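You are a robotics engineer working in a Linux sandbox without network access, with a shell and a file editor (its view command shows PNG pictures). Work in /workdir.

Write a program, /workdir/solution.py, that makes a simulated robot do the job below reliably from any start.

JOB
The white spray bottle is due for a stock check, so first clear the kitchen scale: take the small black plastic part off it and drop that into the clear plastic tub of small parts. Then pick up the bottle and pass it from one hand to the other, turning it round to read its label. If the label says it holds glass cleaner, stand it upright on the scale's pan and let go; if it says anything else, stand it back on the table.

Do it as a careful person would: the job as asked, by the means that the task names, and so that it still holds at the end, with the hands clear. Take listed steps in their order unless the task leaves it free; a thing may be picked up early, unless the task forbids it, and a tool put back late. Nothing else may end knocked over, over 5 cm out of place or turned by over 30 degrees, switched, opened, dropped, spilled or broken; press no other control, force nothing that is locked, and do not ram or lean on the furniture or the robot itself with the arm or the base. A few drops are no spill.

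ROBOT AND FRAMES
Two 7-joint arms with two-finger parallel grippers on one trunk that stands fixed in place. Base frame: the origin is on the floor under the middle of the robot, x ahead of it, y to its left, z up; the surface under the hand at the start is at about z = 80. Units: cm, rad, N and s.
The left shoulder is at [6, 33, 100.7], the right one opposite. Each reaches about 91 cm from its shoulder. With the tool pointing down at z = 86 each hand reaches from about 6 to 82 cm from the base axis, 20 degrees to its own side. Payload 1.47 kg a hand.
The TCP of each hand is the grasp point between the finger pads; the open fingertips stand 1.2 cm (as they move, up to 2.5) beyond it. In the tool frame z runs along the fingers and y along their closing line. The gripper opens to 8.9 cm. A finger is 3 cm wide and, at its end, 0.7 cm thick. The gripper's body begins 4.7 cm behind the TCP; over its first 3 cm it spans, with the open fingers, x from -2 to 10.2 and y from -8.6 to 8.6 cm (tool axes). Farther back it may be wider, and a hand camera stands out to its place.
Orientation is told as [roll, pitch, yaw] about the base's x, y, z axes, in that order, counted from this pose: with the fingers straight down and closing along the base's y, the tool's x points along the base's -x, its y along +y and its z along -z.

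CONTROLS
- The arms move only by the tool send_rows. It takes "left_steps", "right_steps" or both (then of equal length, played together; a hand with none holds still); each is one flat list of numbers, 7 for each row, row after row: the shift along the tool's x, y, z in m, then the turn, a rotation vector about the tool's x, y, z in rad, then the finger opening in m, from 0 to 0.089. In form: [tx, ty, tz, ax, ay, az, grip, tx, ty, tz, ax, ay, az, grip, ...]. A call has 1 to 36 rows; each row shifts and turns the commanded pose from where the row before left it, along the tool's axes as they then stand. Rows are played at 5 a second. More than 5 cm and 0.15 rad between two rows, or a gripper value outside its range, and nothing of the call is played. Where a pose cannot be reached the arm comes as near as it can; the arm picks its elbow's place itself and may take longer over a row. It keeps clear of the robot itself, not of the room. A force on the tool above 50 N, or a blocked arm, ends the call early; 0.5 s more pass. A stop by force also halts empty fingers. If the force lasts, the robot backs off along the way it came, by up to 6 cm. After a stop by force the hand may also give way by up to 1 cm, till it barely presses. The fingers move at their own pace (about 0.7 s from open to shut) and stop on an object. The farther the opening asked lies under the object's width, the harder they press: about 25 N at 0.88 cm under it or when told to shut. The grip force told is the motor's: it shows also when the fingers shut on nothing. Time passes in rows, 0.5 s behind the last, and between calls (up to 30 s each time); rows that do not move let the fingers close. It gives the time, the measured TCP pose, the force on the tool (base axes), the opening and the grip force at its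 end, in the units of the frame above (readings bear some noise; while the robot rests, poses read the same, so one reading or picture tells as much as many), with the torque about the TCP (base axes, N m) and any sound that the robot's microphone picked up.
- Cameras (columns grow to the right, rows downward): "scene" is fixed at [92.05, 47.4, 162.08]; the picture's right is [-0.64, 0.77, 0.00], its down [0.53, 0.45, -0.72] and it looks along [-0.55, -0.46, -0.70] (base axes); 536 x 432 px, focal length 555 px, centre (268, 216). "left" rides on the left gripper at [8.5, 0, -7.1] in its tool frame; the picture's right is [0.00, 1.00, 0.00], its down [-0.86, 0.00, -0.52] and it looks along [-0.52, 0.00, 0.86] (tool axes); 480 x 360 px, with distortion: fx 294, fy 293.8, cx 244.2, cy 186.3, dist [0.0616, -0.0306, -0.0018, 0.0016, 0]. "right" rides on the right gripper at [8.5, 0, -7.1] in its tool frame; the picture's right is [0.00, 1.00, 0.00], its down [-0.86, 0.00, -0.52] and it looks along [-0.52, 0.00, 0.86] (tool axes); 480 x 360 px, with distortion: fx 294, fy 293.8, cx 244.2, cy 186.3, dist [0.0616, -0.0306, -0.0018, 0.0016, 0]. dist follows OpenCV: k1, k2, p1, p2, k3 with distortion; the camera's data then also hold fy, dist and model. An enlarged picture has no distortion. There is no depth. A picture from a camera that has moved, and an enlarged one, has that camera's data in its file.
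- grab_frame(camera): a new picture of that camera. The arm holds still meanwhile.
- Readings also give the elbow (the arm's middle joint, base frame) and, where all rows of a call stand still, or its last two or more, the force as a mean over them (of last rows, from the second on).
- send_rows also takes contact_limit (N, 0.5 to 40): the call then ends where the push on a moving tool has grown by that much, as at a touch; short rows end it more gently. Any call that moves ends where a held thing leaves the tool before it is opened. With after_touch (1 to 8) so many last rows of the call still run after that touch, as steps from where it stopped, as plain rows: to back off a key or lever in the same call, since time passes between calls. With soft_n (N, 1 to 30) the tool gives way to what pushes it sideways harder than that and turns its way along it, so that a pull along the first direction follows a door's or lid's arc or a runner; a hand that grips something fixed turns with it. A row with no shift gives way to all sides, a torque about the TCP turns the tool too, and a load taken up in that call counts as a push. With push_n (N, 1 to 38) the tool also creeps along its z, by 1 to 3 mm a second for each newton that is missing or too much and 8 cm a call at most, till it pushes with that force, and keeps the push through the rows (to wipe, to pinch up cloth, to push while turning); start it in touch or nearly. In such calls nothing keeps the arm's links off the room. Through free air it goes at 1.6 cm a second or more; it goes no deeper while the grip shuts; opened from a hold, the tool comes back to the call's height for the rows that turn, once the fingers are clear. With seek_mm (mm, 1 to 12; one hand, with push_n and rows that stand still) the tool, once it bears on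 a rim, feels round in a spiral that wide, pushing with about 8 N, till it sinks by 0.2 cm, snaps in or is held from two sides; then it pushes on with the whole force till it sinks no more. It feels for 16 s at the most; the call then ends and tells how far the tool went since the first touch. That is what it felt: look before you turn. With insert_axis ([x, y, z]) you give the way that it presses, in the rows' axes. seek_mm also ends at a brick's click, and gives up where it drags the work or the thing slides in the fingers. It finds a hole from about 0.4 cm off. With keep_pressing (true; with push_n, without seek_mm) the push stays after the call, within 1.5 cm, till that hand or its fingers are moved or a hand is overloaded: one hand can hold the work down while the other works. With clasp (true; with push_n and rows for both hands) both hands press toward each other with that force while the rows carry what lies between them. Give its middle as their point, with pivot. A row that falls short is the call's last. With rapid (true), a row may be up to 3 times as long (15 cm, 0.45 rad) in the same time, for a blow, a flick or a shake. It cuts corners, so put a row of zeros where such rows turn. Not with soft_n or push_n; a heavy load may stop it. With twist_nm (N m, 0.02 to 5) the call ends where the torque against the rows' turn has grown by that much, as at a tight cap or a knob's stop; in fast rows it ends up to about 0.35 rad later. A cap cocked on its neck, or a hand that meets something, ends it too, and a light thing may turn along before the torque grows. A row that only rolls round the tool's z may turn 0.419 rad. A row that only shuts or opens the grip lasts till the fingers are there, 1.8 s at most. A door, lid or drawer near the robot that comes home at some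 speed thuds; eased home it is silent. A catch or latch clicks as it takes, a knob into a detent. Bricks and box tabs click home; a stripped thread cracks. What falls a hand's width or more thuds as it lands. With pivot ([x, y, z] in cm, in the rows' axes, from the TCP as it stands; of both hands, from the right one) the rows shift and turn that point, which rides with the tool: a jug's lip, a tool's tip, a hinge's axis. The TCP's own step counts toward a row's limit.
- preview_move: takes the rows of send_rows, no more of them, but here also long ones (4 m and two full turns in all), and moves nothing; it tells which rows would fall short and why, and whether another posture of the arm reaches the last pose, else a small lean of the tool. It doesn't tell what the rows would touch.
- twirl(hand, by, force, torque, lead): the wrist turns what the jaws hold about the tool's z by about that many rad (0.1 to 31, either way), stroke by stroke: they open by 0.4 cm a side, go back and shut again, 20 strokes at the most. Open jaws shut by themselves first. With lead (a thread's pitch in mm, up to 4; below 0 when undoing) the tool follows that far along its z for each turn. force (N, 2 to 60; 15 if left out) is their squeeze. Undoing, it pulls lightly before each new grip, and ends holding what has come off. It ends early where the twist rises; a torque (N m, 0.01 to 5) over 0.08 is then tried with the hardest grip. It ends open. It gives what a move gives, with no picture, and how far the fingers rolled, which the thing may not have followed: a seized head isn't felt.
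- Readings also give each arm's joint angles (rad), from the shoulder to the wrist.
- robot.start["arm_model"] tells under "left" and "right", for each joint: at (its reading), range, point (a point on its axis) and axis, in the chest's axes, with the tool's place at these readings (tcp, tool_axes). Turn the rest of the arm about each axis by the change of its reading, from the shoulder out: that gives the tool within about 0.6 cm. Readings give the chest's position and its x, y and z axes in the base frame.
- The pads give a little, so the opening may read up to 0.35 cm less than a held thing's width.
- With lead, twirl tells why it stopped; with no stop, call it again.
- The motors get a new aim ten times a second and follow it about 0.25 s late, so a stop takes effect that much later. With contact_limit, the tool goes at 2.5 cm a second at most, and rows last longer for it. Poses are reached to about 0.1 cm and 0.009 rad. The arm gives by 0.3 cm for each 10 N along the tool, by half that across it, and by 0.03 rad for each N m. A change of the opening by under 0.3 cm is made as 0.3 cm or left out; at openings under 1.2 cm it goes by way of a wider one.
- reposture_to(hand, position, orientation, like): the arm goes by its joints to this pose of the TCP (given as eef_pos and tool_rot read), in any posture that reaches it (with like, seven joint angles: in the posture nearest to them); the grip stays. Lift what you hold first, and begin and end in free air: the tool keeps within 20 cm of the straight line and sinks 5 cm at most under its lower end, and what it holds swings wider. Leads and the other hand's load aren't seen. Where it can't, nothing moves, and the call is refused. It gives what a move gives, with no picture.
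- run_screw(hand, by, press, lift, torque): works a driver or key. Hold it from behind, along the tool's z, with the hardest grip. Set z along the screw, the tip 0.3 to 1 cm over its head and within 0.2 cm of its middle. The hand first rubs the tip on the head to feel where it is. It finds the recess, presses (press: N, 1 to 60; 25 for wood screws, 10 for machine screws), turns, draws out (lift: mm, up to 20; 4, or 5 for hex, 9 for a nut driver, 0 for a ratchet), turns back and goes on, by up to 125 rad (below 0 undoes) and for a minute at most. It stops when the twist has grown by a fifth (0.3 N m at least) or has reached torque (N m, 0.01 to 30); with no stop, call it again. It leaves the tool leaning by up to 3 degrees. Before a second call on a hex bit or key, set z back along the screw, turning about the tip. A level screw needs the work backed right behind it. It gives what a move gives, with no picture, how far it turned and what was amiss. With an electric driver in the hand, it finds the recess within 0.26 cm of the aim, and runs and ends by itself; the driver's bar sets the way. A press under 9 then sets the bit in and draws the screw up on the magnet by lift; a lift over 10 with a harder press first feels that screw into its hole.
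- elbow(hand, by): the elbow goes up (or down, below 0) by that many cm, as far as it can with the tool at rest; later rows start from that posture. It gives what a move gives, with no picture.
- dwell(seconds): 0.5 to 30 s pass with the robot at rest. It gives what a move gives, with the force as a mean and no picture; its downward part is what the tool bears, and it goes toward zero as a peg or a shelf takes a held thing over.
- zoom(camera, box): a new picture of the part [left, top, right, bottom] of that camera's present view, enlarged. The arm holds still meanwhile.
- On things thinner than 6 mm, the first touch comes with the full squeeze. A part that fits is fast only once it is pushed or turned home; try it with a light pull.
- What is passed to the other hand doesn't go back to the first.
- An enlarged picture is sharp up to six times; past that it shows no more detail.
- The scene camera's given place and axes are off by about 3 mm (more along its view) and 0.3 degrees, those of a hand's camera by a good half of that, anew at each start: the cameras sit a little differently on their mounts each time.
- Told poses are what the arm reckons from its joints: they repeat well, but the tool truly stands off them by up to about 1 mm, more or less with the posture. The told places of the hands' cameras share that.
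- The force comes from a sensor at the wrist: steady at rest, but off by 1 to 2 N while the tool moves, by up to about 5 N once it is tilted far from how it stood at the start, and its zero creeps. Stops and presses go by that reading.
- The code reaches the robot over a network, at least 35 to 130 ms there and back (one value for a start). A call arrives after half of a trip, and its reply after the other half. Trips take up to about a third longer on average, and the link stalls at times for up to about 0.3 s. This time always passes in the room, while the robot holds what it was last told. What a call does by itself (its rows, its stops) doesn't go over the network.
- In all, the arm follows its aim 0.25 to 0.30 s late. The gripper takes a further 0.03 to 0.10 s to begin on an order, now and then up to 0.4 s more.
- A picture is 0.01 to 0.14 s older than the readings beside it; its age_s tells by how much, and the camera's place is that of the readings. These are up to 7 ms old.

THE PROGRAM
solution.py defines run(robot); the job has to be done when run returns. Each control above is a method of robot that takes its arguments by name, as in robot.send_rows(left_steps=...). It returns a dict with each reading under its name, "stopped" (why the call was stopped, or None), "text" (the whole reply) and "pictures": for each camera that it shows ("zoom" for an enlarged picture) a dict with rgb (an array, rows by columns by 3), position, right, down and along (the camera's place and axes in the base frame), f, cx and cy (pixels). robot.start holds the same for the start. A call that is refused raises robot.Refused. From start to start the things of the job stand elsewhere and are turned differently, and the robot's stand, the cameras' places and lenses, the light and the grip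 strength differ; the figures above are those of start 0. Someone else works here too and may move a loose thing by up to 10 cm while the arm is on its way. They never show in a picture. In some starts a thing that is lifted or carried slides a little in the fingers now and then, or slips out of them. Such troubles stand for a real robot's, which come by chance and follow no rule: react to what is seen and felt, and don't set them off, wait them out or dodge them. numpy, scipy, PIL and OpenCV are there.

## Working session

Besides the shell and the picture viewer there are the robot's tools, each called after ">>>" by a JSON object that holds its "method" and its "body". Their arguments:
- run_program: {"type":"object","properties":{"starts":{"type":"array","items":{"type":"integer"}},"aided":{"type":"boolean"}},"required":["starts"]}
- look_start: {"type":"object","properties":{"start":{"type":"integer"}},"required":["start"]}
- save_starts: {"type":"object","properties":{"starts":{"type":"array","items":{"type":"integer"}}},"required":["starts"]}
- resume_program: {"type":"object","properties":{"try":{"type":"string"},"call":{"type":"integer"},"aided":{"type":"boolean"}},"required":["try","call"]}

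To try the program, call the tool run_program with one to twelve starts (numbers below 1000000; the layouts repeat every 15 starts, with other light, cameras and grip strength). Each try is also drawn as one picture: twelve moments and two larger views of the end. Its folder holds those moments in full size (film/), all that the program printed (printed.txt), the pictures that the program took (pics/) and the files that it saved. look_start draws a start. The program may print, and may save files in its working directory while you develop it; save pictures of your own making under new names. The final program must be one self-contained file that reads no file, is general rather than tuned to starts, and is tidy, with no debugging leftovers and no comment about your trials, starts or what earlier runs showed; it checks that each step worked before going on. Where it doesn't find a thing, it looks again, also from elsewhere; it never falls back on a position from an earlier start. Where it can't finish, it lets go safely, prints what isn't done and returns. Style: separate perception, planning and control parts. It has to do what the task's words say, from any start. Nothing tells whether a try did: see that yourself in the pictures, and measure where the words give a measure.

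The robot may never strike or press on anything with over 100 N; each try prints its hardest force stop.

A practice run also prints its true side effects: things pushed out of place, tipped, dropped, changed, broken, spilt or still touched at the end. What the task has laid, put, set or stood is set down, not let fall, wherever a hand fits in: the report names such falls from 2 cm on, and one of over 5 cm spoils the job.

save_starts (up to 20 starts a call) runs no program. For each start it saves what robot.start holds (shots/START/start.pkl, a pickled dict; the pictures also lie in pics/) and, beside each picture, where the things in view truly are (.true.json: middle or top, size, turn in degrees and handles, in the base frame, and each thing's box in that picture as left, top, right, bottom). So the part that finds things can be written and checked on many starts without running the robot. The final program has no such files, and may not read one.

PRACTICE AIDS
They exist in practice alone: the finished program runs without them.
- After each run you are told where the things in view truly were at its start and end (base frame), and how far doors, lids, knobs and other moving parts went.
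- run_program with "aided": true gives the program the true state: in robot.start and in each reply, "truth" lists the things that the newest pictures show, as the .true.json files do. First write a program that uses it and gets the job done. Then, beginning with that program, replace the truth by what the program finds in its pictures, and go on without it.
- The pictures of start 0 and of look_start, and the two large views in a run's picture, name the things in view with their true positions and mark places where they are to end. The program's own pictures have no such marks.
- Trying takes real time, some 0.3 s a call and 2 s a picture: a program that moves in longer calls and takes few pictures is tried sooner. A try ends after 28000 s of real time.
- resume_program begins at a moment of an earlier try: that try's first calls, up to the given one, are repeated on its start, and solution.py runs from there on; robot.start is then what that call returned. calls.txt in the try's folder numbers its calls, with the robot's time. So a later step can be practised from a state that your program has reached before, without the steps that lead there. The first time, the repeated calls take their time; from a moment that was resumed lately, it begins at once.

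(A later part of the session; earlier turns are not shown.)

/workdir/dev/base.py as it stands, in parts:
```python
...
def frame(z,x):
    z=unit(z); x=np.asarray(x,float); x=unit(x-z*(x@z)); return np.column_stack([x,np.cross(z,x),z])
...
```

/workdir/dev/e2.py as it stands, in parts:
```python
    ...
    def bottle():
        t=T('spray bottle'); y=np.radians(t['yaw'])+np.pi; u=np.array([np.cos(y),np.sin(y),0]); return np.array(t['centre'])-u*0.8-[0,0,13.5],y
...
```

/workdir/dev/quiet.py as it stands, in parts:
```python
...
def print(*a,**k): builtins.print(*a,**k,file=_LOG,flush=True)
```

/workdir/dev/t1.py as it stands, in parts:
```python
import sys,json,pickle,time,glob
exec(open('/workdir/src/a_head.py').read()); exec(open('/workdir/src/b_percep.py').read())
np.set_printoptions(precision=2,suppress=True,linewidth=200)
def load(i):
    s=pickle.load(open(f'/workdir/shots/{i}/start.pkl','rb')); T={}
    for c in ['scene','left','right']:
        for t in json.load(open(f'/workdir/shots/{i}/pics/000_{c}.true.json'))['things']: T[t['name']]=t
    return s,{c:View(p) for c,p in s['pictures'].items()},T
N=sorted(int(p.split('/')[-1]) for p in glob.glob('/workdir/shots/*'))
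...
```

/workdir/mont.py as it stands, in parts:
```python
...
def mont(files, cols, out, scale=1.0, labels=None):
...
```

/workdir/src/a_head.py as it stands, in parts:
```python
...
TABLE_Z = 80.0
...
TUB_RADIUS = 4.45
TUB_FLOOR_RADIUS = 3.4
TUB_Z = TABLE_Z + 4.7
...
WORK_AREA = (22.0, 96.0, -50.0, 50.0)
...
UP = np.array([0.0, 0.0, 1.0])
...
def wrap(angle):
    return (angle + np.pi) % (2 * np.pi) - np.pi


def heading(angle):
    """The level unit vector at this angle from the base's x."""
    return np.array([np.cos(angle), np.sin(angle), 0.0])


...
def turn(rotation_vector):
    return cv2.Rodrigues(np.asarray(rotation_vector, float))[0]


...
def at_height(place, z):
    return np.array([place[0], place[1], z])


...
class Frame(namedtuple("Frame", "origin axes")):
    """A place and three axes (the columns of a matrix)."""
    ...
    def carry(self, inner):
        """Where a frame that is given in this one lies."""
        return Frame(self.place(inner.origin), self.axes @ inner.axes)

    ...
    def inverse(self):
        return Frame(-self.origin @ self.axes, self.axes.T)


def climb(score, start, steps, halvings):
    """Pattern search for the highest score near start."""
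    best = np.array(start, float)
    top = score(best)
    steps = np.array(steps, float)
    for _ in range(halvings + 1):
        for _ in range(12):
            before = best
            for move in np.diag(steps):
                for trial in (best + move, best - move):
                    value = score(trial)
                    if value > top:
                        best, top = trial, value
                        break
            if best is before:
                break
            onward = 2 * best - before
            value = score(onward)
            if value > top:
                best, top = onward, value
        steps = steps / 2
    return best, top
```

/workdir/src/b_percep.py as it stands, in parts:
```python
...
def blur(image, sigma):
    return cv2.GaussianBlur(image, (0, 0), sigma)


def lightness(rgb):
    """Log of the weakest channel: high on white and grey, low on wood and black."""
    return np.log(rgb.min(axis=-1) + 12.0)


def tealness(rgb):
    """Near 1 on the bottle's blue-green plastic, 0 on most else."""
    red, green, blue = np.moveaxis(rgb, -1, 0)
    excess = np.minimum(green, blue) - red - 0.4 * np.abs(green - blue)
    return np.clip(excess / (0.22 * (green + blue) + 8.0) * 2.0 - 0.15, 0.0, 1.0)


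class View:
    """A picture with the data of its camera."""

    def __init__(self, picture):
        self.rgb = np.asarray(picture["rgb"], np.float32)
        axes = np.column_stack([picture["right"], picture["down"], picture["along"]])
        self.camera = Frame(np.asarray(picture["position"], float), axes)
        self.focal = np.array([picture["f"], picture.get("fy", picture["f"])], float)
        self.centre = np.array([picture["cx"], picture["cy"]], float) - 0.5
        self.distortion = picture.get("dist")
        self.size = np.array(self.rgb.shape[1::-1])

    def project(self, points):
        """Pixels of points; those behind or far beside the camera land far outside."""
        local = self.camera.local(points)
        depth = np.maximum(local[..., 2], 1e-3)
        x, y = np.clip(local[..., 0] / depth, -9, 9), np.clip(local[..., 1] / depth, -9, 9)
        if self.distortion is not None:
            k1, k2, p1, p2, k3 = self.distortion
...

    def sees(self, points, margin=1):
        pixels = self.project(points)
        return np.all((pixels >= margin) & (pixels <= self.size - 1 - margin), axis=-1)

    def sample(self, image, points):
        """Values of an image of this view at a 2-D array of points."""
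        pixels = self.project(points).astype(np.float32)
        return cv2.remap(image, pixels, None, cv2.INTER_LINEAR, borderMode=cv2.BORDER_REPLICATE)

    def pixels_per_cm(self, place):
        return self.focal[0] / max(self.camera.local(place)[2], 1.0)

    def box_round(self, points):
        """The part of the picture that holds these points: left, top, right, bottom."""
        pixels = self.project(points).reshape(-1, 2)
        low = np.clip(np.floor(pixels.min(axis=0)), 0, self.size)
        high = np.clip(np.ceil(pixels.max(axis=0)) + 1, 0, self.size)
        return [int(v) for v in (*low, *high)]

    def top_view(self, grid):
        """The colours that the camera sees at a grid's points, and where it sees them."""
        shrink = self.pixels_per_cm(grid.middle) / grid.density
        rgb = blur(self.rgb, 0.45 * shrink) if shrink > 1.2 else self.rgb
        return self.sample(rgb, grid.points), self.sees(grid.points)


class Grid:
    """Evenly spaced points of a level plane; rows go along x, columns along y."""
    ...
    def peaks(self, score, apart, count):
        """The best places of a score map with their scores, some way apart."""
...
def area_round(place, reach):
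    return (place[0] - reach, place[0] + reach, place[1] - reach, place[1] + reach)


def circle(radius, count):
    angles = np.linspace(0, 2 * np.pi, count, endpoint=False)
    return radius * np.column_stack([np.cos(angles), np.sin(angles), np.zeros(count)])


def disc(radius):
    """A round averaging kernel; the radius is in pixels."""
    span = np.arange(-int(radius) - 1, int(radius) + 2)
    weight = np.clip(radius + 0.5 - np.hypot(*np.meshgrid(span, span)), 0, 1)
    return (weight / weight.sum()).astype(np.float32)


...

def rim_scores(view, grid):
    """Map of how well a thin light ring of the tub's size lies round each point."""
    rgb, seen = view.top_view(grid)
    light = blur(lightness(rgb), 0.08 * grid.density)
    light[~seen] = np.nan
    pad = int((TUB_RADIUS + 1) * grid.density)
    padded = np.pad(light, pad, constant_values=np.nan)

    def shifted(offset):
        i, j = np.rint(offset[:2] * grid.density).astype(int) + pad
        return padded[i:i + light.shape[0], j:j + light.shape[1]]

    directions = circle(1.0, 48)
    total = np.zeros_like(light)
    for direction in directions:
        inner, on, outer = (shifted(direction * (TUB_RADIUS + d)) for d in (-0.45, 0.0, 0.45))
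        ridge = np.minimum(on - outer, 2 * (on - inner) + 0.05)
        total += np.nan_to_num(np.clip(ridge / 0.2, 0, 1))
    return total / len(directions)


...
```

```bash
cd /workdir/src; cat > c_bottle.py <<'E'

# ======================================================================
# Perception: the bottle
# ======================================================================
# Its frame: the origin is the middle of its foot, x points along the nozzle,
# z up through the neck. The labels are on the faces toward +y and -y.

BODY_PROFILE = np.array([   # height, half length, half thickness
    (0.0, 4.9, 2.5), (0.5, 5.33, 2.9), (9.8, 5.33, 2.9), (11.0, 5.05, 2.8),
    (12.0, 4.55, 2.55), (14.0, 3.5, 2.07), (16.0, 2.45, 1.95), (18.0, 1.45, 1.45),
    (20.7, 1.33, 1.33)])
BODY_SQUARENESS = 2.6
COLLAR = np.array([0.0, 0.0, 21.6])
NOZZLE = np.array([5.1, 0.0, 25.9])


def body_ring(height, half_length, half_thickness):
    ring = circle(1.0, 24)
    power = 2 / BODY_SQUARENESS if height < 15 else 1.0
    return np.sign(ring) * np.abs(ring) ** power * (half_length, half_thickness, 0) + UP * height


def bottle_pieces():
    """The bottle as convex pieces: their corners, and whether each is teal."""
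    def body(first, last):
        return np.vstack([body_ring(*section) for section in BODY_PROFILE[first:last + 1]])

    def drum(radius, low, high):
        return np.vstack([circle(radius, 16) + UP * z for z in (low, high)])

    def slab(outline, half_width):
        return np.array([(x, y, z) for x, z in outline for y in (-half_width, half_width)])

    white = [body(0, 4), body(4, 5), body(5, 7), body(7, 8),
             slab([(-4.0, 23.0), (-3.5, 22.6), (-1.6, 23.7), (-1.6, 26.65), (-2.4, 26.6), (-3.2, 25.9)], 1.2),
             slab([(-1.6, 23.7), (0.7, 23.8), (4.4, 24.8), (4.4, 26.9), (-1.6, 26.65)], 1.2)]
    teal = [drum(1.62, 20.7, 22.6), drum(1.08, 22.6, 23.7),
            slab([(4.4, 25.1), (5.85, 25.1), (5.85, 26.65), (4.4, 26.65)], 0.78),
            slab([(3.2, 24.4), (4.0, 24.6), (4.6, 22.0), (3.95, 22.0)], 0.6),
            slab([(3.95, 22.0), (4.6, 22.0), (4.4, 20.0), (3.85, 20.0)], 0.6)]
    return white + teal, [False] * len(white) + [True] * len(teal)


PIECES, PIECE_IS_TEAL = bottle_pieces()
PIECE_CORNERS = np.vstack(PIECES)
PIECE_MIDDLES = np.array([piece.mean(axis=0) for piece in PIECES])
PIECE_SPLITS = np.cumsum([len(piece) for piece in PIECES])[:-1]
WHITE, TEAL = 1, 2


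class BottleMatch:
    """Compares the bottle's model, drawn at some pose, with one picture."""

    def __init__(self, view, guess):
        self.view = view
        density = view.pixels_per_cm(guess.place(COLLAR))
        self.zoom = float(np.clip(9.0 / density, 0.4, 2.0))
        self.density = density * self.zoom
        margin = np.array(list(itertools.product((-3.5, 3.5), repeat=3)))
        left, top, right, bottom = view.box_round(guess.place(PIECE_CORNERS[::4])[:, None] + margin)
        self.usable = right - left > 12 and bottom - top > 12
        if not self.usable:
            return
        self.corner = np.array([left, top])
        rgb = cv2.resize(view.rgb[top:bottom, left:right], None, fx=self.zoom, fy=self.zoom,
                         interpolation=cv2.INTER_AREA if self.zoom < 1 else cv2.INTER_LINEAR)
        light = lightness(rgb)
        self.teal = tealness(blur(rgb, 0.7))
        covered = self.draw(guess) == WHITE
        level = np.percentile(light[covered] if covered.any() else light, 70)
        self.white = np.clip((light - level + 1.15) / 0.8, 0, 1)
        self.focus(1.2)

    def focus(self, reach):
        """Look for the outline within about this many cm of where it is drawn."""
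        sigma = reach * self.density
        plastic = np.maximum(self.white, self.teal)
        outline, teal = ((image - blur(image, sigma)) / (sigma * self.density)
                         for image in (plastic, self.teal))
        self.gain = {WHITE: outline, TEAL: outline + 2.0 * teal}

    def draw(self, bottle):
        canvas = np.zeros(self.teal.shape, np.uint8)
        pixels = (self.view.project(bottle.place(PIECE_CORNERS)) - self.corner + 0.5) * self.zoom - 0.5
        outlines = np.split(np.rint(pixels * 16).astype(np.int32), PIECE_SPLITS)
        distances = np.linalg.norm(bottle.place(PIECE_MIDDLES) - self.view.camera.origin, axis=1)
        for k in np.argsort(-distances):
            colour = TEAL if PIECE_IS_TEAL[k] else WHITE
            cv2.fillConvexPoly(canvas, cv2.convexHull(outlines[k]), colour, cv2.LINE_4, 4)
        return canvas

    def score(self, bottle):
        canvas = self.draw(bottle)
        return float(sum(gain[canvas == colour].sum() for colour, gain in self.gain.items()))

    def agreement(self, bottle):
        """Areas in cm2: drawn teal, of that seen teal, drawn white, of that seen as plastic."""
        canvas = self.draw(bottle)
        teal, white = canvas == TEAL, canvas == WHITE
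        plastic = np.maximum(self.white, self.teal)
        return np.array([teal.sum(), np.sum(self.teal[teal] > 0.3),
                         white.sum(), np.sum(plastic[white] > 0.5)]) / self.density ** 2


BottleFit = namedtuple("BottleFit", "frame score trusted")


def fit_bottle(views, guess, shifts, turns, pivot=(0.0, 0.0, 0.0), reaches=(1.2, 0.4)):
    """Fit the model, free to shift along and turn about the given directions."""
    matches = [match for match in (BottleMatch(view, guess) for view in views) if match.usable]
    if not matches:
        return BottleFit(guess, 0.0, False)
    shifts, turns = np.reshape(shifts, (-1, 3)), np.reshape(turns, (-1, 3))
    centre = guess.place(pivot)

    def posed(state):
        rotation = turn(state[len(shifts):] @ turns)
        origin = centre + rotation @ (guess.origin - centre) + state[:len(shifts)] @ shifts
        return Frame(origin, rotation @ guess.axes)

    def score(state):
        return sum(match.score(posed(state)) for match in matches)

    state, top = np.zeros(len(shifts) + len(turns)), 0.0
    steps = np.array([0.6] * len(shifts) + [0.08] * len(turns))
    for reach in reaches:
        for match in matches:
            match.focus(reach)
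        state, top = climb(score, state, steps * reach, 2)
    teal, teal_seen, white, white_seen = sum(match.agreement(posed(state)) for match in matches)
    trusted = teal > 1.0 and teal_seen > 0.5 * teal and white_seen > 0.7 * white
    return BottleFit(posed(state), top, bool(trusted))


def fit_standing_bottle(views, guess, reaches=(1.2, 0.4)):
    return fit_bottle(views, guess, np.eye(3)[:2], UP, reaches=reaches)


def fit_loose_bottle(views, guess):
    """Fit all six freedoms; it takes two cameras that look from different sides."""
    return fit_bottle(views, guess, guess.axes.T, guess.axes.T, pivot=(0.0, 0.0, 17.0))


def bottle_guesses(views, area, axes_by_yaw, foot_z):
    """Frames at which the bottle's teal and white landmarks show in the pictures."""
    landmarks = [(COLLAR, TEAL, 1.5), (NOZZLE, TEAL, 1.2), ((4.2, 0, 22.0), TEAL, 0.6)]
    landmarks += [((x, 0, z), WHITE, 0.2) for x, z in
                  ((-2, 25.3), (1, 25.3), (3.3, 25.8), (0, 19), (0, 16), (-2.5, 12), (2.5, 12))]
    grid = Grid(area, 0.0, 2.0)
    images = []
    for view in views:
        light = lightness(view.rgb)
        white = np.clip((light - np.median(light) - 0.25) / 0.5, 0, 1)
        images.append({WHITE: blur(white, 1.0), TEAL: blur(tealness(blur(view.rgb, 0.7)), 1.0)})
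    planes = {}

    def plane(colour, z):
        if (colour, z) not in planes:
            points = grid.points + UP * z
            planes[colour, z] = sum(view.sample(image[colour], points) * view.sees(points)
                                    for view, image in zip(views, images))
        return planes[colour, z]

    scores = []
    for axes in axes_by_yaw:
        offsets = [(axes @ point, colour, weight) for point, colour, weight in landmarks]
        scores.append(sum(weight * ndimage.shift(plane(colour, round(foot_z + offset[2], 1)),
                                                 -offset[:2] * grid.density, order=0)
                          for offset, colour, weight in offsets))
    scores = np.array(scores)
    return [Frame(at_height(place, foot_z), axes_by_yaw[np.argmax(scores[:, i, j])])
            for place, _, (i, j) in grid.peaks(scores.max(axis=0), 1.5, 5)]


YAWS = [turn(UP * yaw) for yaw in np.radians(np.arange(0, 360, 10))]


def find_standing_bottle(views, area=WORK_AREA, foot_z=TABLE_Z):
    """The frame of the bottle if it stands upright at this height, else None."""
    rough = [fit_standing_bottle(views, guess, reaches=(1.2,))
             for guess in bottle_guesses(views, area, YAWS, foot_z)]
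    fit = fit_standing_bottle(views, max(rough, key=lambda fit: fit.score).frame)
    return fit.frame if fit.trusted else None

E
cat > ../dev/t2.py <<'E'
exec(open('/workdir/dev/t1.py').read().split("if __name__")[0]); exec(open('/workdir/src/c_bottle.py').read())
def true_frame(t):
    y=np.radians(t['yaw'])+np.pi; return Frame.level(np.array(t['centre'])-0.22*heading(y)-[0,0,13.5],y)
def overlay(v,f,pad=20):
    m=BottleMatch(v,f); im=v.rgb[...,::-1].astype(np.uint8).copy()
    if not m.usable: return im
    m.zoom=1.0; m.corner=np.zeros(2); m.teal=np.zeros(im.shape[:2]); c=m.draw(f)
    for k,col in ((1,(0,0,255)),(2,(0,255,255))):
        cs,_=cv2.findContours((c==k).astype(np.uint8),cv2.RETR_LIST,cv2.CHAIN_APPROX_NONE); cv2.drawContours(im,cs,-1,col,1)
    return im
if __name__=='__main__':
  for i in N:
    s,V,T=load(i); vs=list(V.values()); t0=time.time(); tf=true_frame(T['spray bottle']); out=f'{i} '
    for sub in (vs,[V['scene']],[V['left']]):
        f=find_standing_bottle(sub)
        if f is None: out+='NONE | '; continue
        a=sum(m.agreement(f) for m in (BottleMatch(v,f) for v in sub) if m.usable)
        out+=f"{(f.origin-tf.origin)[:2]} {np.degrees(wrap(f.yaw-tf.yaw)):.0f} ({a[1]/a[0]:.2f} {a[3]/a[2]:.2f}) | "
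    print(out,f'{time.time()-t0:.1f}s')
E
python3 ../dev/t2.py
```

```text
0 [-0.07 -0.19] -3 (0.60 0.82) | [-0.01 -0.47] -1 (0.79 0.85) | [-0.27  0.01] -85 (0.62 0.87) |  0.9s
1 [-0.06 -0.12] 2 (0.90 0.92) | [-0.08 -0.14] 0 (0.92 0.98) | [-0.02 -0.12] 1 (0.87 0.88) |  0.9s
2 [-0.28  0.08] 1 (0.78 0.96) | [-0.2   0.18] 2 (0.83 0.97) | [-0.18 -0.04] 1 (0.72 0.93) |  0.8s
3 [0.11 0.02] -4 (0.64 0.87) | [1.13 0.7 ] -1 (0.85 0.86) | [-0.01  0.02] -1 (0.77 0.93) |  0.9s
4 [-0.1  -0.08] -2 (0.71 0.90) | [-0.34  0.04] 2 (0.56 0.98) | [-0.04 -0.1 ] -1 (0.86 0.80) |  0.9s
5 [0.02 0.14] 0 (0.80 0.90) | [0.16 0.2 ] -1 (0.91 0.92) | [-0.16  0.14] -0 (0.66 0.88) |  0.9s
6 [-0.15 -0.22] -1 (0.54 0.88) | [-0.31 -0.16] -0 (0.82 0.89) | NONE |  0.9s
7 [ 0.02 -0.14] -0 (0.85 0.92) | [0.46 0.06] 1 (0.93 0.96) | [ 0.02 -0.26] 1 (0.76 0.89) |  1.1s
8 [-0.14 -0.25] 1 (0.55 0.81) | [-0.68  0.07] 2 (0.51 0.97) | NONE |  0.9s
9 [-0.09  0.08] -1 (0.66 0.89) | NONE | [ 0.07 -0.06] -1 (0.70 0.84) |  0.9s
10 [ 0.07 -0.24] -2 (0.73 0.90) | [ 0.07 -0.36] -1 (0.71 0.86) | [ 0.03 -0.12] 1 (0.76 0.97) |  1.0s
11 [ 0.21 -0.18] -0 (0.83 0.88) | [ 0.27 -0.22] 1 (0.97 0.97) | [0.11 0.16] 2 (0.87 0.90) |  1.3s
12 [ 0.23 -0.04] -1 (0.71 0.95) | [ 0.77 -0.72] -2 (0.77 0.97) | [ 0.15 -0.08] 1 (0.90 0.93) |  1.4s
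13 [0.03 0.02] -2 (0.90 0.87) | [-0.19 -0.32] 2 (0.96 0.98) | [0.15 0.1 ] -0 (0.94 0.79) |  1.3s
14 [-0.01  0.1 ] -0 (0.74 0.84) | [-0.01  0.1 ] -1 (0.78 0.86) | NONE |  0.9s
15 [0.73 0.31] 1 (0.82 0.88) | [0.73 0.35] 0 (0.94 0.90) | [-0.09 -0.13] -80 (0.55 0.87) |  0.9s
16 [0.12 0.06] 0 (0.70 0.88) | [-0.92 -0.28] 1 (0.88 0.96) | [ 0.3  -0.02] 0 (0.84 0.90) |  0.9s
17 [0.08 0.32] 1 (0.73 0.91) | NONE | [0.44 0.18] 3 (0.74 0.88) |  0.9s
18 [0.15 0.04] -0 (0.66 0.92) | [-0.47  0.66] -6 (0.76 0.91) | [0.11 0.06] 1 (0.69 0.97) |  0.9s
19 [0.16 0.04] -1 (0.74 0.94) | [0.22 0.1 ] 3 (0.59 0.97) | [0.22 0.02] -1 (0.88 0.92) |  0.8s
20 [-0.3 -0.1] -2 (0.68 0.92) | NONE | [-0.2  -0.16] -1 (0.86 0.87) |  0.9s
21 [-0.13 -0.52] -1 (0.71 0.84) | [-0.09 -0.52] -2 (0.80 0.82) | [0.01 0.26] -0 (0.89 0.88) |  0.7s
22 [-0.    0.24] -2 (0.72 0.94) | [0.58 0.54] 1 (0.89 0.98) | [-0.   -0.12] -0 (0.83 0.90) |  0.9s
23 [-0.26  0.01] -0 (0.65 0.88) | [-0.2  -0.05] 0 (0.95 0.97) | NONE |  0.9s
24 [-0.01  0.1 ] -0 (0.81 0.94) | [-0.23 -0.04] -0 (0.81 0.96) | [-0.09  0.16] -2 (0.88 0.93) |  0.9s
25 [0.27 0.36] -2 (0.87 0.90) | [0.27 0.42] -2 (0.93 0.88) | [0.23 0.18] -0 (0.86 0.92) |  0.8s
26 [0.17 0.14] 3 (0.67 0.85) | NONE | [-0.03  0.06] 2 (0.83 0.90) |  0.8s
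27 [-1.25  1.14] 0 (0.88 0.96) | [-1.23  1.14] -0 (0.89 0.96) | NONE |  0.8s
28 [ 0.45 -0.6 ] 0 (0.76 0.87) | [ 0.53 -0.66] 1 (0.93 0.95) | [ 0.25 -0.04] -0 (0.86 0.88) |  0.8s
29 [-0.33  0.1 ] 0 (0.82 0.89) | [-0.21  0.08] -1 (0.86 0.89) | [-0.31  0.1 ] 2 (0.74 0.89) |  0.8s
30 [ 0.23 -0.11] -2 (0.74 0.86) | [-0.19  0.17] -1 (0.83 0.90) | [ 0.23 -0.03] -80 (0.60 0.88) |  0.8s
31 [ 0.3  -0.04] 1 (0.81 0.91) | [0.6  0.04] 0 (0.88 0.99) | [ 0.2  -0.22] 2 (0.86 0.93) |  0.8s
32 [-0.34 -0.1 ] -1 (0.79 0.84) | [-0.28 -0.22] 0 (0.85 0.88) | [-0.06 -0.26] -2 (0.76 0.73) |  0.8s
33 [-0.17  0.02] -1 (0.62 0.87) | [-0.49 -0.48] -1 (0.83 0.86) | [-0.29  0.08] 0 (0.61 0.96) |  0.8s
34 [-0.02 -0.04] 1 (0.81 0.93) | [-0.02 -0.28] 3 (0.78 0.96) | [-0.06 -0.02] -1 (0.88 0.90) |  0.8s
35 [ 0.12 -0.1 ] -3 (0.57 0.91) | [-0.44 -0.04] 1 (0.60 0.98) | [ 0.24 -0.04] -2 (0.65 0.84) |  0.9s
36 [0.05 0.  ] -0 (0.84 0.88) | [-0.07 -0.06] -2 (0.94 0.88) | [0.09 0.08] 0 (0.78 0.89) |  0.9s
37 [-0.38 -0.24] -3 (0.77 0.94) | [-0.92 -0.12] 2 (0.88 0.98) | [ 0.04 -0.12] 2 (0.86 0.93) |  0.9s
38 [-0.26 -0.17] 1 (0.77 0.81) | [-0.2   0.07] -0 (0.93 0.91) | NONE |  0.8s
39 [0.01 0.02] 2 (0.75 0.92) | [0.43 0.02] 1 (0.88 0.95) | [-0.15 -0.04] -0 (0.73 0.89) |  0.8s
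40 [-0.87  0.54] 2 (0.72 0.87) | [-1.05  0.44] -1 (0.82 0.88) | [0.15 0.3 ] -2 (0.88 0.95) |  0.8s
41 [-0.37 -0.06] 1 (0.84 0.92) | [-0.55 -0.14] 1 (0.88 0.97) | [ 0.29 -0.14] 1 (0.93 0.93) |  0.8s
42 [-0.25 -0.08] -1 (0.85 0.95) | [-0.39 -0.02] 0 (0.85 0.97) | NONE |  0.8s
43 [-0.11 -0.04] 0 (0.93 0.89) | [-0.21 -0.16] 1 (0.93 0.98) | [-0.09 -0.08] -1 (0.94 0.82) |  0.8s
44 [-0.73 -0.18] -2 (0.80 0.88) | [-0.87 -0.3 ] 1 (0.95 0.90) | [-0.09  0.14] 3 (0.85 0.93) |  0.8s
45 [-0.35 -0.19] -2 (0.50 0.76) | [-0.33 -0.25] -1 (0.79 0.84) | NONE |  0.7s
46 [-0.86  0.52] 3 (0.65 0.92) | [-1.08  0.44] 0 (0.81 0.95) | [-0.08 -0.14] 2 (0.75 0.94) |  0.8s
47 [ 0.1  -0.02] -1 (0.70 0.87) | [-0.02 -0.14] 0 (0.79 0.90) | [0.22 0.02] -0 (0.73 0.95) |  0.8s
48 [-0.09  0.08] 1 (0.77 0.88) | [-0.27  0.38] 1 (0.81 0.90) | [ 0.11 -0.12] 0 (0.87 0.84) |  0.8s
49 [-0.38 -0.46] -0 (0.81 0.91) | [-0.48 -0.5 ] 1 (0.97 0.97) | [0.32 0.04] 1 (0.93 0.92) |  0.8s
50 [0.06 0.22] 0 (0.74 0.91) | [-0.12  0.18] -0 (0.90 0.98) | [0.14 0.02] -2 (0.61 0.86) |  0.8s
51 [-0.45  0.38] -1 (0.55 0.82) | [-0.41  0.4 ] -0 (0.84 0.81) | NONE |  0.7s
52 [-0.32 -0.12] 0 (0.83 0.94) | [-0.64  0.16] -0 (0.91 0.99) | [-0.16 -0.08] -0 (0.86 0.90) |  0.8s
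53 NONE | NONE | NONE |  0.7s
54 [0.27 0.74] 8 (0.68 0.91) | [0.51 1.04] 0 (0.88 0.97) | [-0.09 -0.04] 1 (0.78 0.93) |  0.8s
```

```bash
cd /workdir/dev; cat > t3.py <<'E'
exec(open('/workdir/dev/t2.py').read().split("if __name__=='__main__':\n  for i in N")[0])
sys.path.insert(0,'/workdir'); from mont import mont
ims=[];lab=[]
for i,c in [(53,'scene'),(53,'left'),(17,'scene'),(20,'scene'),(26,'scene'),(9,'scene'),(8,'scene'),(27,'left')]:
    s,V,T=load(i); v=V[c]; f=true_frame(T['spray bottle']); l,t,r,b=v.box_round(f.place(PIECE_CORNERS)); l=max(0,l-12);t=max(0,t-12);r+=12;b+=12
    k=min(210/(r-l),300/(b-t))
    z=lambda im:cv2.resize(im[t:b,l:r],None,fx=k,fy=k,interpolation=cv2.INTER_LINEAR)
    ims.append(np.vstack([z(v.rgb[...,::-1].astype(np.uint8)),z(cv2.cvtColor((tealness(blur(v.rgb,0.7))*255).astype(np.uint8),cv2.COLOR_GRAY2BGR))])); lab.append(f'{i}{c[0]}')
    print(i,c,v.sample(v.rgb,f.place([[COLLAR,NOZZLE,(0,0,14)]])).round())
mont(ims,8,'../view/a.png',labels=lab)
E
python3 t3.py | tr -d '\n' | tr -s ' '
```

```text
53 scene [[[ 33. 66. 60.] [ 38. 67. 53.] [144. 126. 106.]]]53 left [[[ 38. 33. 29.] [ 13. 10. 8.] [124. 113. 99.]]]17 scene [[[ 41. 90. 83.] [233. 226. 210.] [205. 190. 169.]]]20 scene [[[ 22. 52. 49.] [121. 117. 110.] [112. 107. 97.]]]26 scene [[[ 64. 88. 85.] [169. 187. 183.] [148. 141. 130.]]]9 scene [[[123. 113. 109.] [ 17. 14. 13.] [147. 137. 132.]]]8 scene [[[ 37. 71. 63.] [ 33. 67. 56.] [137. 123. 106.]]]27 left [[[241. 254. 254.] [101. 174. 176.] [115. 182. 185.]]]
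```

View /workdir/view/a.png

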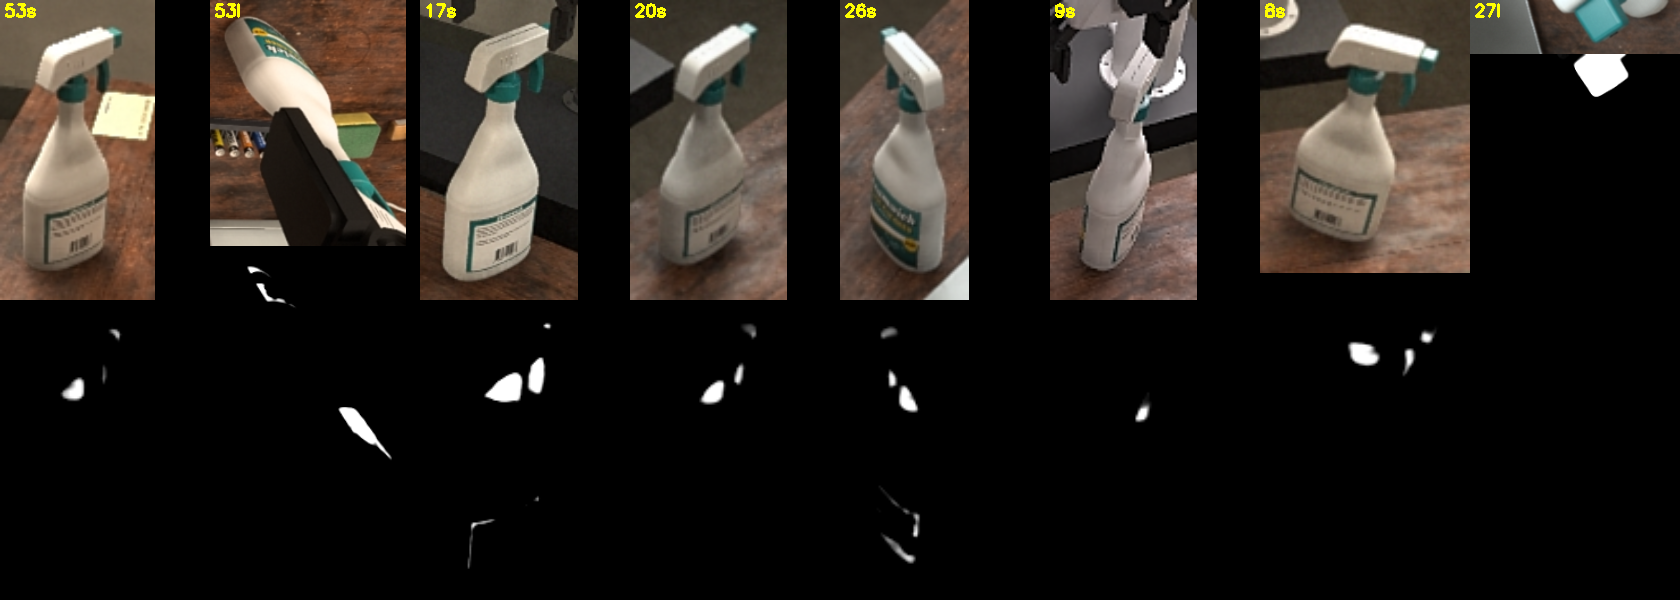

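```bash
cd /workdir/src; python3 - <<'E'
s=open('b_percep.py').read()
s=s.replace('''def tealness(rgb):
    """Near 1 on the bottle's blue-green plastic, 0 on most else."""
    red, green, blue = np.moveaxis(rgb, -1, 0)
    excess = np.minimum(green, blue) - red - 0.4 * np.abs(green - blue)
    return np.clip(excess / (0.22 * (green + blue) + 8.0) * 2.0 - 0.15, 0.0, 1.0)


class View:
    """A picture with the data of its camera."""

    def __init__(self, picture):
''','''def tealness(rgb, white):
    """Near 1 on the bottle's blue-green plastic; white marks pixels that set the colour balance."""
    samples = rgb[white & (rgb.max(axis=-1) < 250)]
    cast = np.median(samples, axis=0) + 1.0 if len(samples) > 20 else np.ones(3)
    red, green, blue = np.moveaxis(blur(rgb, 0.7) * np.clip(cast[1] / cast, 0.8, 1.25), -1, 0)
    excess = np.minimum(green, blue) - red - 0.4 * np.abs(green - blue)
    return np.clip(excess / (0.11 * (green + blue) + 6.0) - 0.2, 0.0, 1.0).astype(np.float32)


class View:
    """A picture with the data of its camera; for a hand's camera, also the grip's opening."""

    def __init__(self, picture, opening=None):
''')
s=s.replace('''        self.size = np.array(self.rgb.shape[1::-1])
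''','''        self.size = np.array(self.rgb.shape[1::-1])
        self.clear = np.ones(self.rgb.shape[:2], np.float32)
        if opening is not None:
            tool = self.camera.carry(HAND_CAMERA.inverse())
            for finger in finger_corners(opening):
                outline = np.rint(self.project(tool.place(finger))).astype(np.int32)
                cv2.fillConvexPoly(self.clear, cv2.convexHull(outline), 0.0)
''')
s=s.replace('''    def sees(self, points, margin=1):
        pixels = self.project(points)
        return np.all((pixels >= margin) & (pixels <= self.size - 1 - margin), axis=-1)
''','''    def sees(self, points):
        """Which points lie in the picture and not behind the hand's own fingers."""
        pixels = np.rint(self.project(points)).astype(int)
        within = np.clip(pixels, 1, self.size - 2)
        return np.all(pixels == within, axis=-1) & (self.clear[within[..., 1], within[..., 0]] > 0)
''')
s=s.replace('''def rim_scores(view, grid):
    """Map of how well a thin light ring of the tub's size lies round each point."""''','''def rim_scores(view, grid, least_seen=0.85):
    """Map of how well a thin light ring of the tub's size lies round each point."""''')
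s=s.replace('''    total = np.zeros_like(light)
''','''    total, count = np.zeros_like(light), np.zeros_like(light)
''')
s=s.replace('''    return total / len(directions)
''','''        count += np.isfinite(ridge)
    return total / np.maximum(count, least_seen * len(directions))
''')
s+='''
def tub_is_at(view, tub):
    """Whether the stretch of rim that the fingers leave in sight lies where expected."""
    grid = Grid(area_round(tub, TUB_RADIUS + 2.0), TUB_Z, 8.0)
    near = np.linalg.norm(grid.points - tub, axis=-1) < 0.9
    return rim_scores(view, grid, least_seen=0.3)[near].max() > 0.45


def tub_floor_darkness(view, tub):
    """A grid on the tub's floor, and how much darker than the floor it is at each point."""
    grid = Grid(area_round(tub, TUB_RADIUS + 1.0), TABLE_Z + 0.7, 8.0)
    rgb, seen = view.top_view(grid)
    level = blur(np.log(rgb.max(axis=-1) + 12.0), 0.8)
    floor = seen & (np.linalg.norm(grid.points[..., :2] - tub[:2], axis=-1) < TUB_FLOOR_RADIUS + 0.5)
    if not floor.any():
        return grid, np.zeros_like(level)
    return grid, np.clip(np.percentile(level[floor], 60) - level - 0.1, 0, 0.5) * floor


def tub_has_gained_part(before, tub_before, after, tub_after):
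    """Whether a dark spot of the part's size has appeared on the tub's floor."""
    grid, old = tub_floor_darkness(before, tub_before)
    _, new = tub_floor_darkness(after, tub_after)
    rows, columns = np.minimum(old.shape, new.shape)
    gain = new[:rows, :columns] - old[:rows, :columns]
    return cv2.filter2D(gain, -1, disc(grid.density)).max() > 0.12

'''
open('b_percep.py','w').write(s)

s=open('c_bottle.py').read()
s=s.replace('''        rgb = cv2.resize(view.rgb[top:bottom, left:right], None, fx=self.zoom, fy=self.zoom,
                         interpolation=cv2.INTER_AREA if self.zoom < 1 else cv2.INTER_LINEAR)
        light = lightness(rgb)
        self.teal = tealness(blur(rgb, 0.7))
        covered = self.draw(guess) == WHITE
        level = np.percentile(light[covered] if covered.any() else light, 70)
        self.white = np.clip((light - level + 1.15) / 0.8, 0, 1)
        self.focus(1.2)
''','''        method = cv2.INTER_AREA if self.zoom < 1 else cv2.INTER_LINEAR
        rgb, self.clear = (cv2.resize(image[top:bottom, left:right], None, fx=self.zoom, fy=self.zoom,
                                      interpolation=method) for image in (view.rgb, view.clear))
        light = lightness(rgb)
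        covered = (self.draw(guess) == WHITE) & (self.clear > 0.5)
        level = np.percentile(light[covered] if covered.any() else light, 70)
        self.teal = tealness(rgb, covered & (light > level - 0.25))
        self.plastic = np.maximum(np.clip((light - level + 1.15) / 0.8, 0, 1), self.teal)
        self.focus(1.2)
''')
s=s.replace('''        plastic = np.maximum(self.white, self.teal)
        outline, teal = ((image - blur(image, sigma)) / (sigma * self.density)
                         for image in (plastic, self.teal))
''','''        share = blur(self.clear, sigma) + 1e-3
        outline, teal = ((image - blur(image * self.clear, sigma) / share) * self.clear / (sigma * self.density)
                         for image in (self.plastic, self.teal))
''')
s=s.replace("canvas = np.zeros(self.teal.shape, np.uint8)","canvas = np.zeros(self.clear.shape, np.uint8)")
s=s.replace('''        canvas = self.draw(bottle)
        teal, white = canvas == TEAL, canvas == WHITE
        plastic = np.maximum(self.white, self.teal)
''','''        canvas = self.draw(bottle) * (self.clear > 0.5)
        teal, white = canvas == TEAL, canvas == WHITE
''').replace("np.sum(plastic[white] > 0.5)","np.sum(self.plastic[white] > 0.5)")
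s=s.replace("TEAL: blur(tealness(blur(view.rgb, 0.7)), 1.0)})","TEAL: blur(teal, 1.0)})").replace('''        images.append({WHITE''','''        teal = tealness(view.rgb, light > np.percentile(light, 92))
        images.append({WHITE''')
open('c_bottle.py','w').write(s)

s=open('a_head.py').read()
s=s.replace('''def climb(score''','''HAND_CAMERA = Frame(np.array([8.5, 0.0, -7.1]),
                    np.array([[0.0, 1.0, 0.0], [-0.857, 0.0, -0.515], [-0.515, 0.0, 0.857]]).T)
FULL_OPENING = 8.9


def fingertip_reach(opening):
    """How far the fingertips stand beyond the TCP; they advance as they shut."""
    return float(np.interp(opening, (0.0, 2.5, 4.5, 7.0, FULL_OPENING), (2.5, 2.45, 2.28, 1.85, 1.2)))


def finger_corners(opening):
    """Corners of a hull round each finger and its links, in the tool's frame."""
    tip, inner = fingertip_reach(opening) + 0.2, opening / 2 - 0.15
    outline = [(1.7, inner, tip), (1.7, inner + 1.2, tip), (1.9, inner, -4.5), (1.9, inner + 4.0, -4.5)]
    return [np.array([(sx * x, sy * y, z) for x, y, z in outline for sx in (-1, 1)]) for sy in (-1, 1)]


def climb(score''')
open('a_head.py','w').write(s)
E
sed -i "s/{c:View(p) for c,p in s\['pictures'\].items()}/{c:View(p,None if c=='scene' else 8.87) for c,p in s['pictures'].items()}/" ../dev/t1.py
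sed -i "s/m.teal=np.zeros(im.shape\[:2\])/m.clear=np.zeros(im.shape[:2])/" ../dev/t2.py
python3 ../dev/t2.py | awk '/NONE/ || NR<6'
```

```text
0 [-0.07 -0.33] -3 (0.88 0.89) | [-0.07 -0.53] -1 (0.85 0.88) | NONE |  1.0s
1 [-0.06 -0.12] 2 (0.94 0.93) | [-0.08 -0.14] 1 (0.98 0.98) | [-0.04 -0.12] 1 (0.91 0.90) |  1.1s
2 [-0.28  0.06] 1 (0.90 0.97) | [-0.32  0.08] 1 (0.96 0.98) | [-0.   -0.04] 1 (0.85 0.94) |  1.1s
3 [0.03 0.02] -2 (0.70 0.88) | [1.07 0.74] 1 (0.94 0.88) | [-0.07  0.02] -1 (0.85 0.93) |  1.1s
4 [-0.1  -0.08] 1 (0.86 0.94) | [-0.28  0.04] 1 (0.84 0.98) | [ 0.   -0.08] 0 (0.91 0.90) |  1.1s
8 [-0.64  0.03] 1 (0.81 0.92) | [-0.68  0.05] -0 (0.81 0.97) | NONE |  1.0s
9 [-0.03  0.02] -1 (0.69 0.90) | NONE | [-0.17  0.18] -1 (0.76 0.84) |  1.0s
15 [0.79 0.35] -0 (0.96 0.92) | [0.79 0.35] -0 (0.96 0.91) | NONE |  1.0s
20 [-0.24 -0.1 ] -1 (0.76 0.93) | NONE | [-0.16 -0.16] 1 (0.89 0.88) |  1.1s
23 [-0.2  -0.01] 1 (0.96 0.96) | [-0.2  -0.05] 0 (0.95 0.98) | NONE |  1.1s
26 [0.17 0.06] 2 (0.75 0.87) | NONE | [-0.01  0.06] 2 (0.88 0.90) |  1.1s
30 [ 0.03 -0.01] -1 (0.89 0.91) | [-0.19  0.11] -0 (0.93 0.91) | NONE |  1.0s
38 [-0.26 -0.11] 0 (0.90 0.91) | [-0.16  0.07] 0 (0.92 0.91) | NONE |  1.0s
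42 [-0.25 -0.08] 0 (0.89 0.95) | [-0.39 -0.02] 0 (0.89 0.98) | NONE |  1.1s
45 [-0.33 -0.19] -2 (0.90 0.89) | [-0.33 -0.25] -1 (0.91 0.89) | NONE |  1.0s
53 [-0.54 -0.49] 3 (0.60 0.92) | [-0.64 -0.07] 0 (0.63 0.97) | NONE |  1.1s
```

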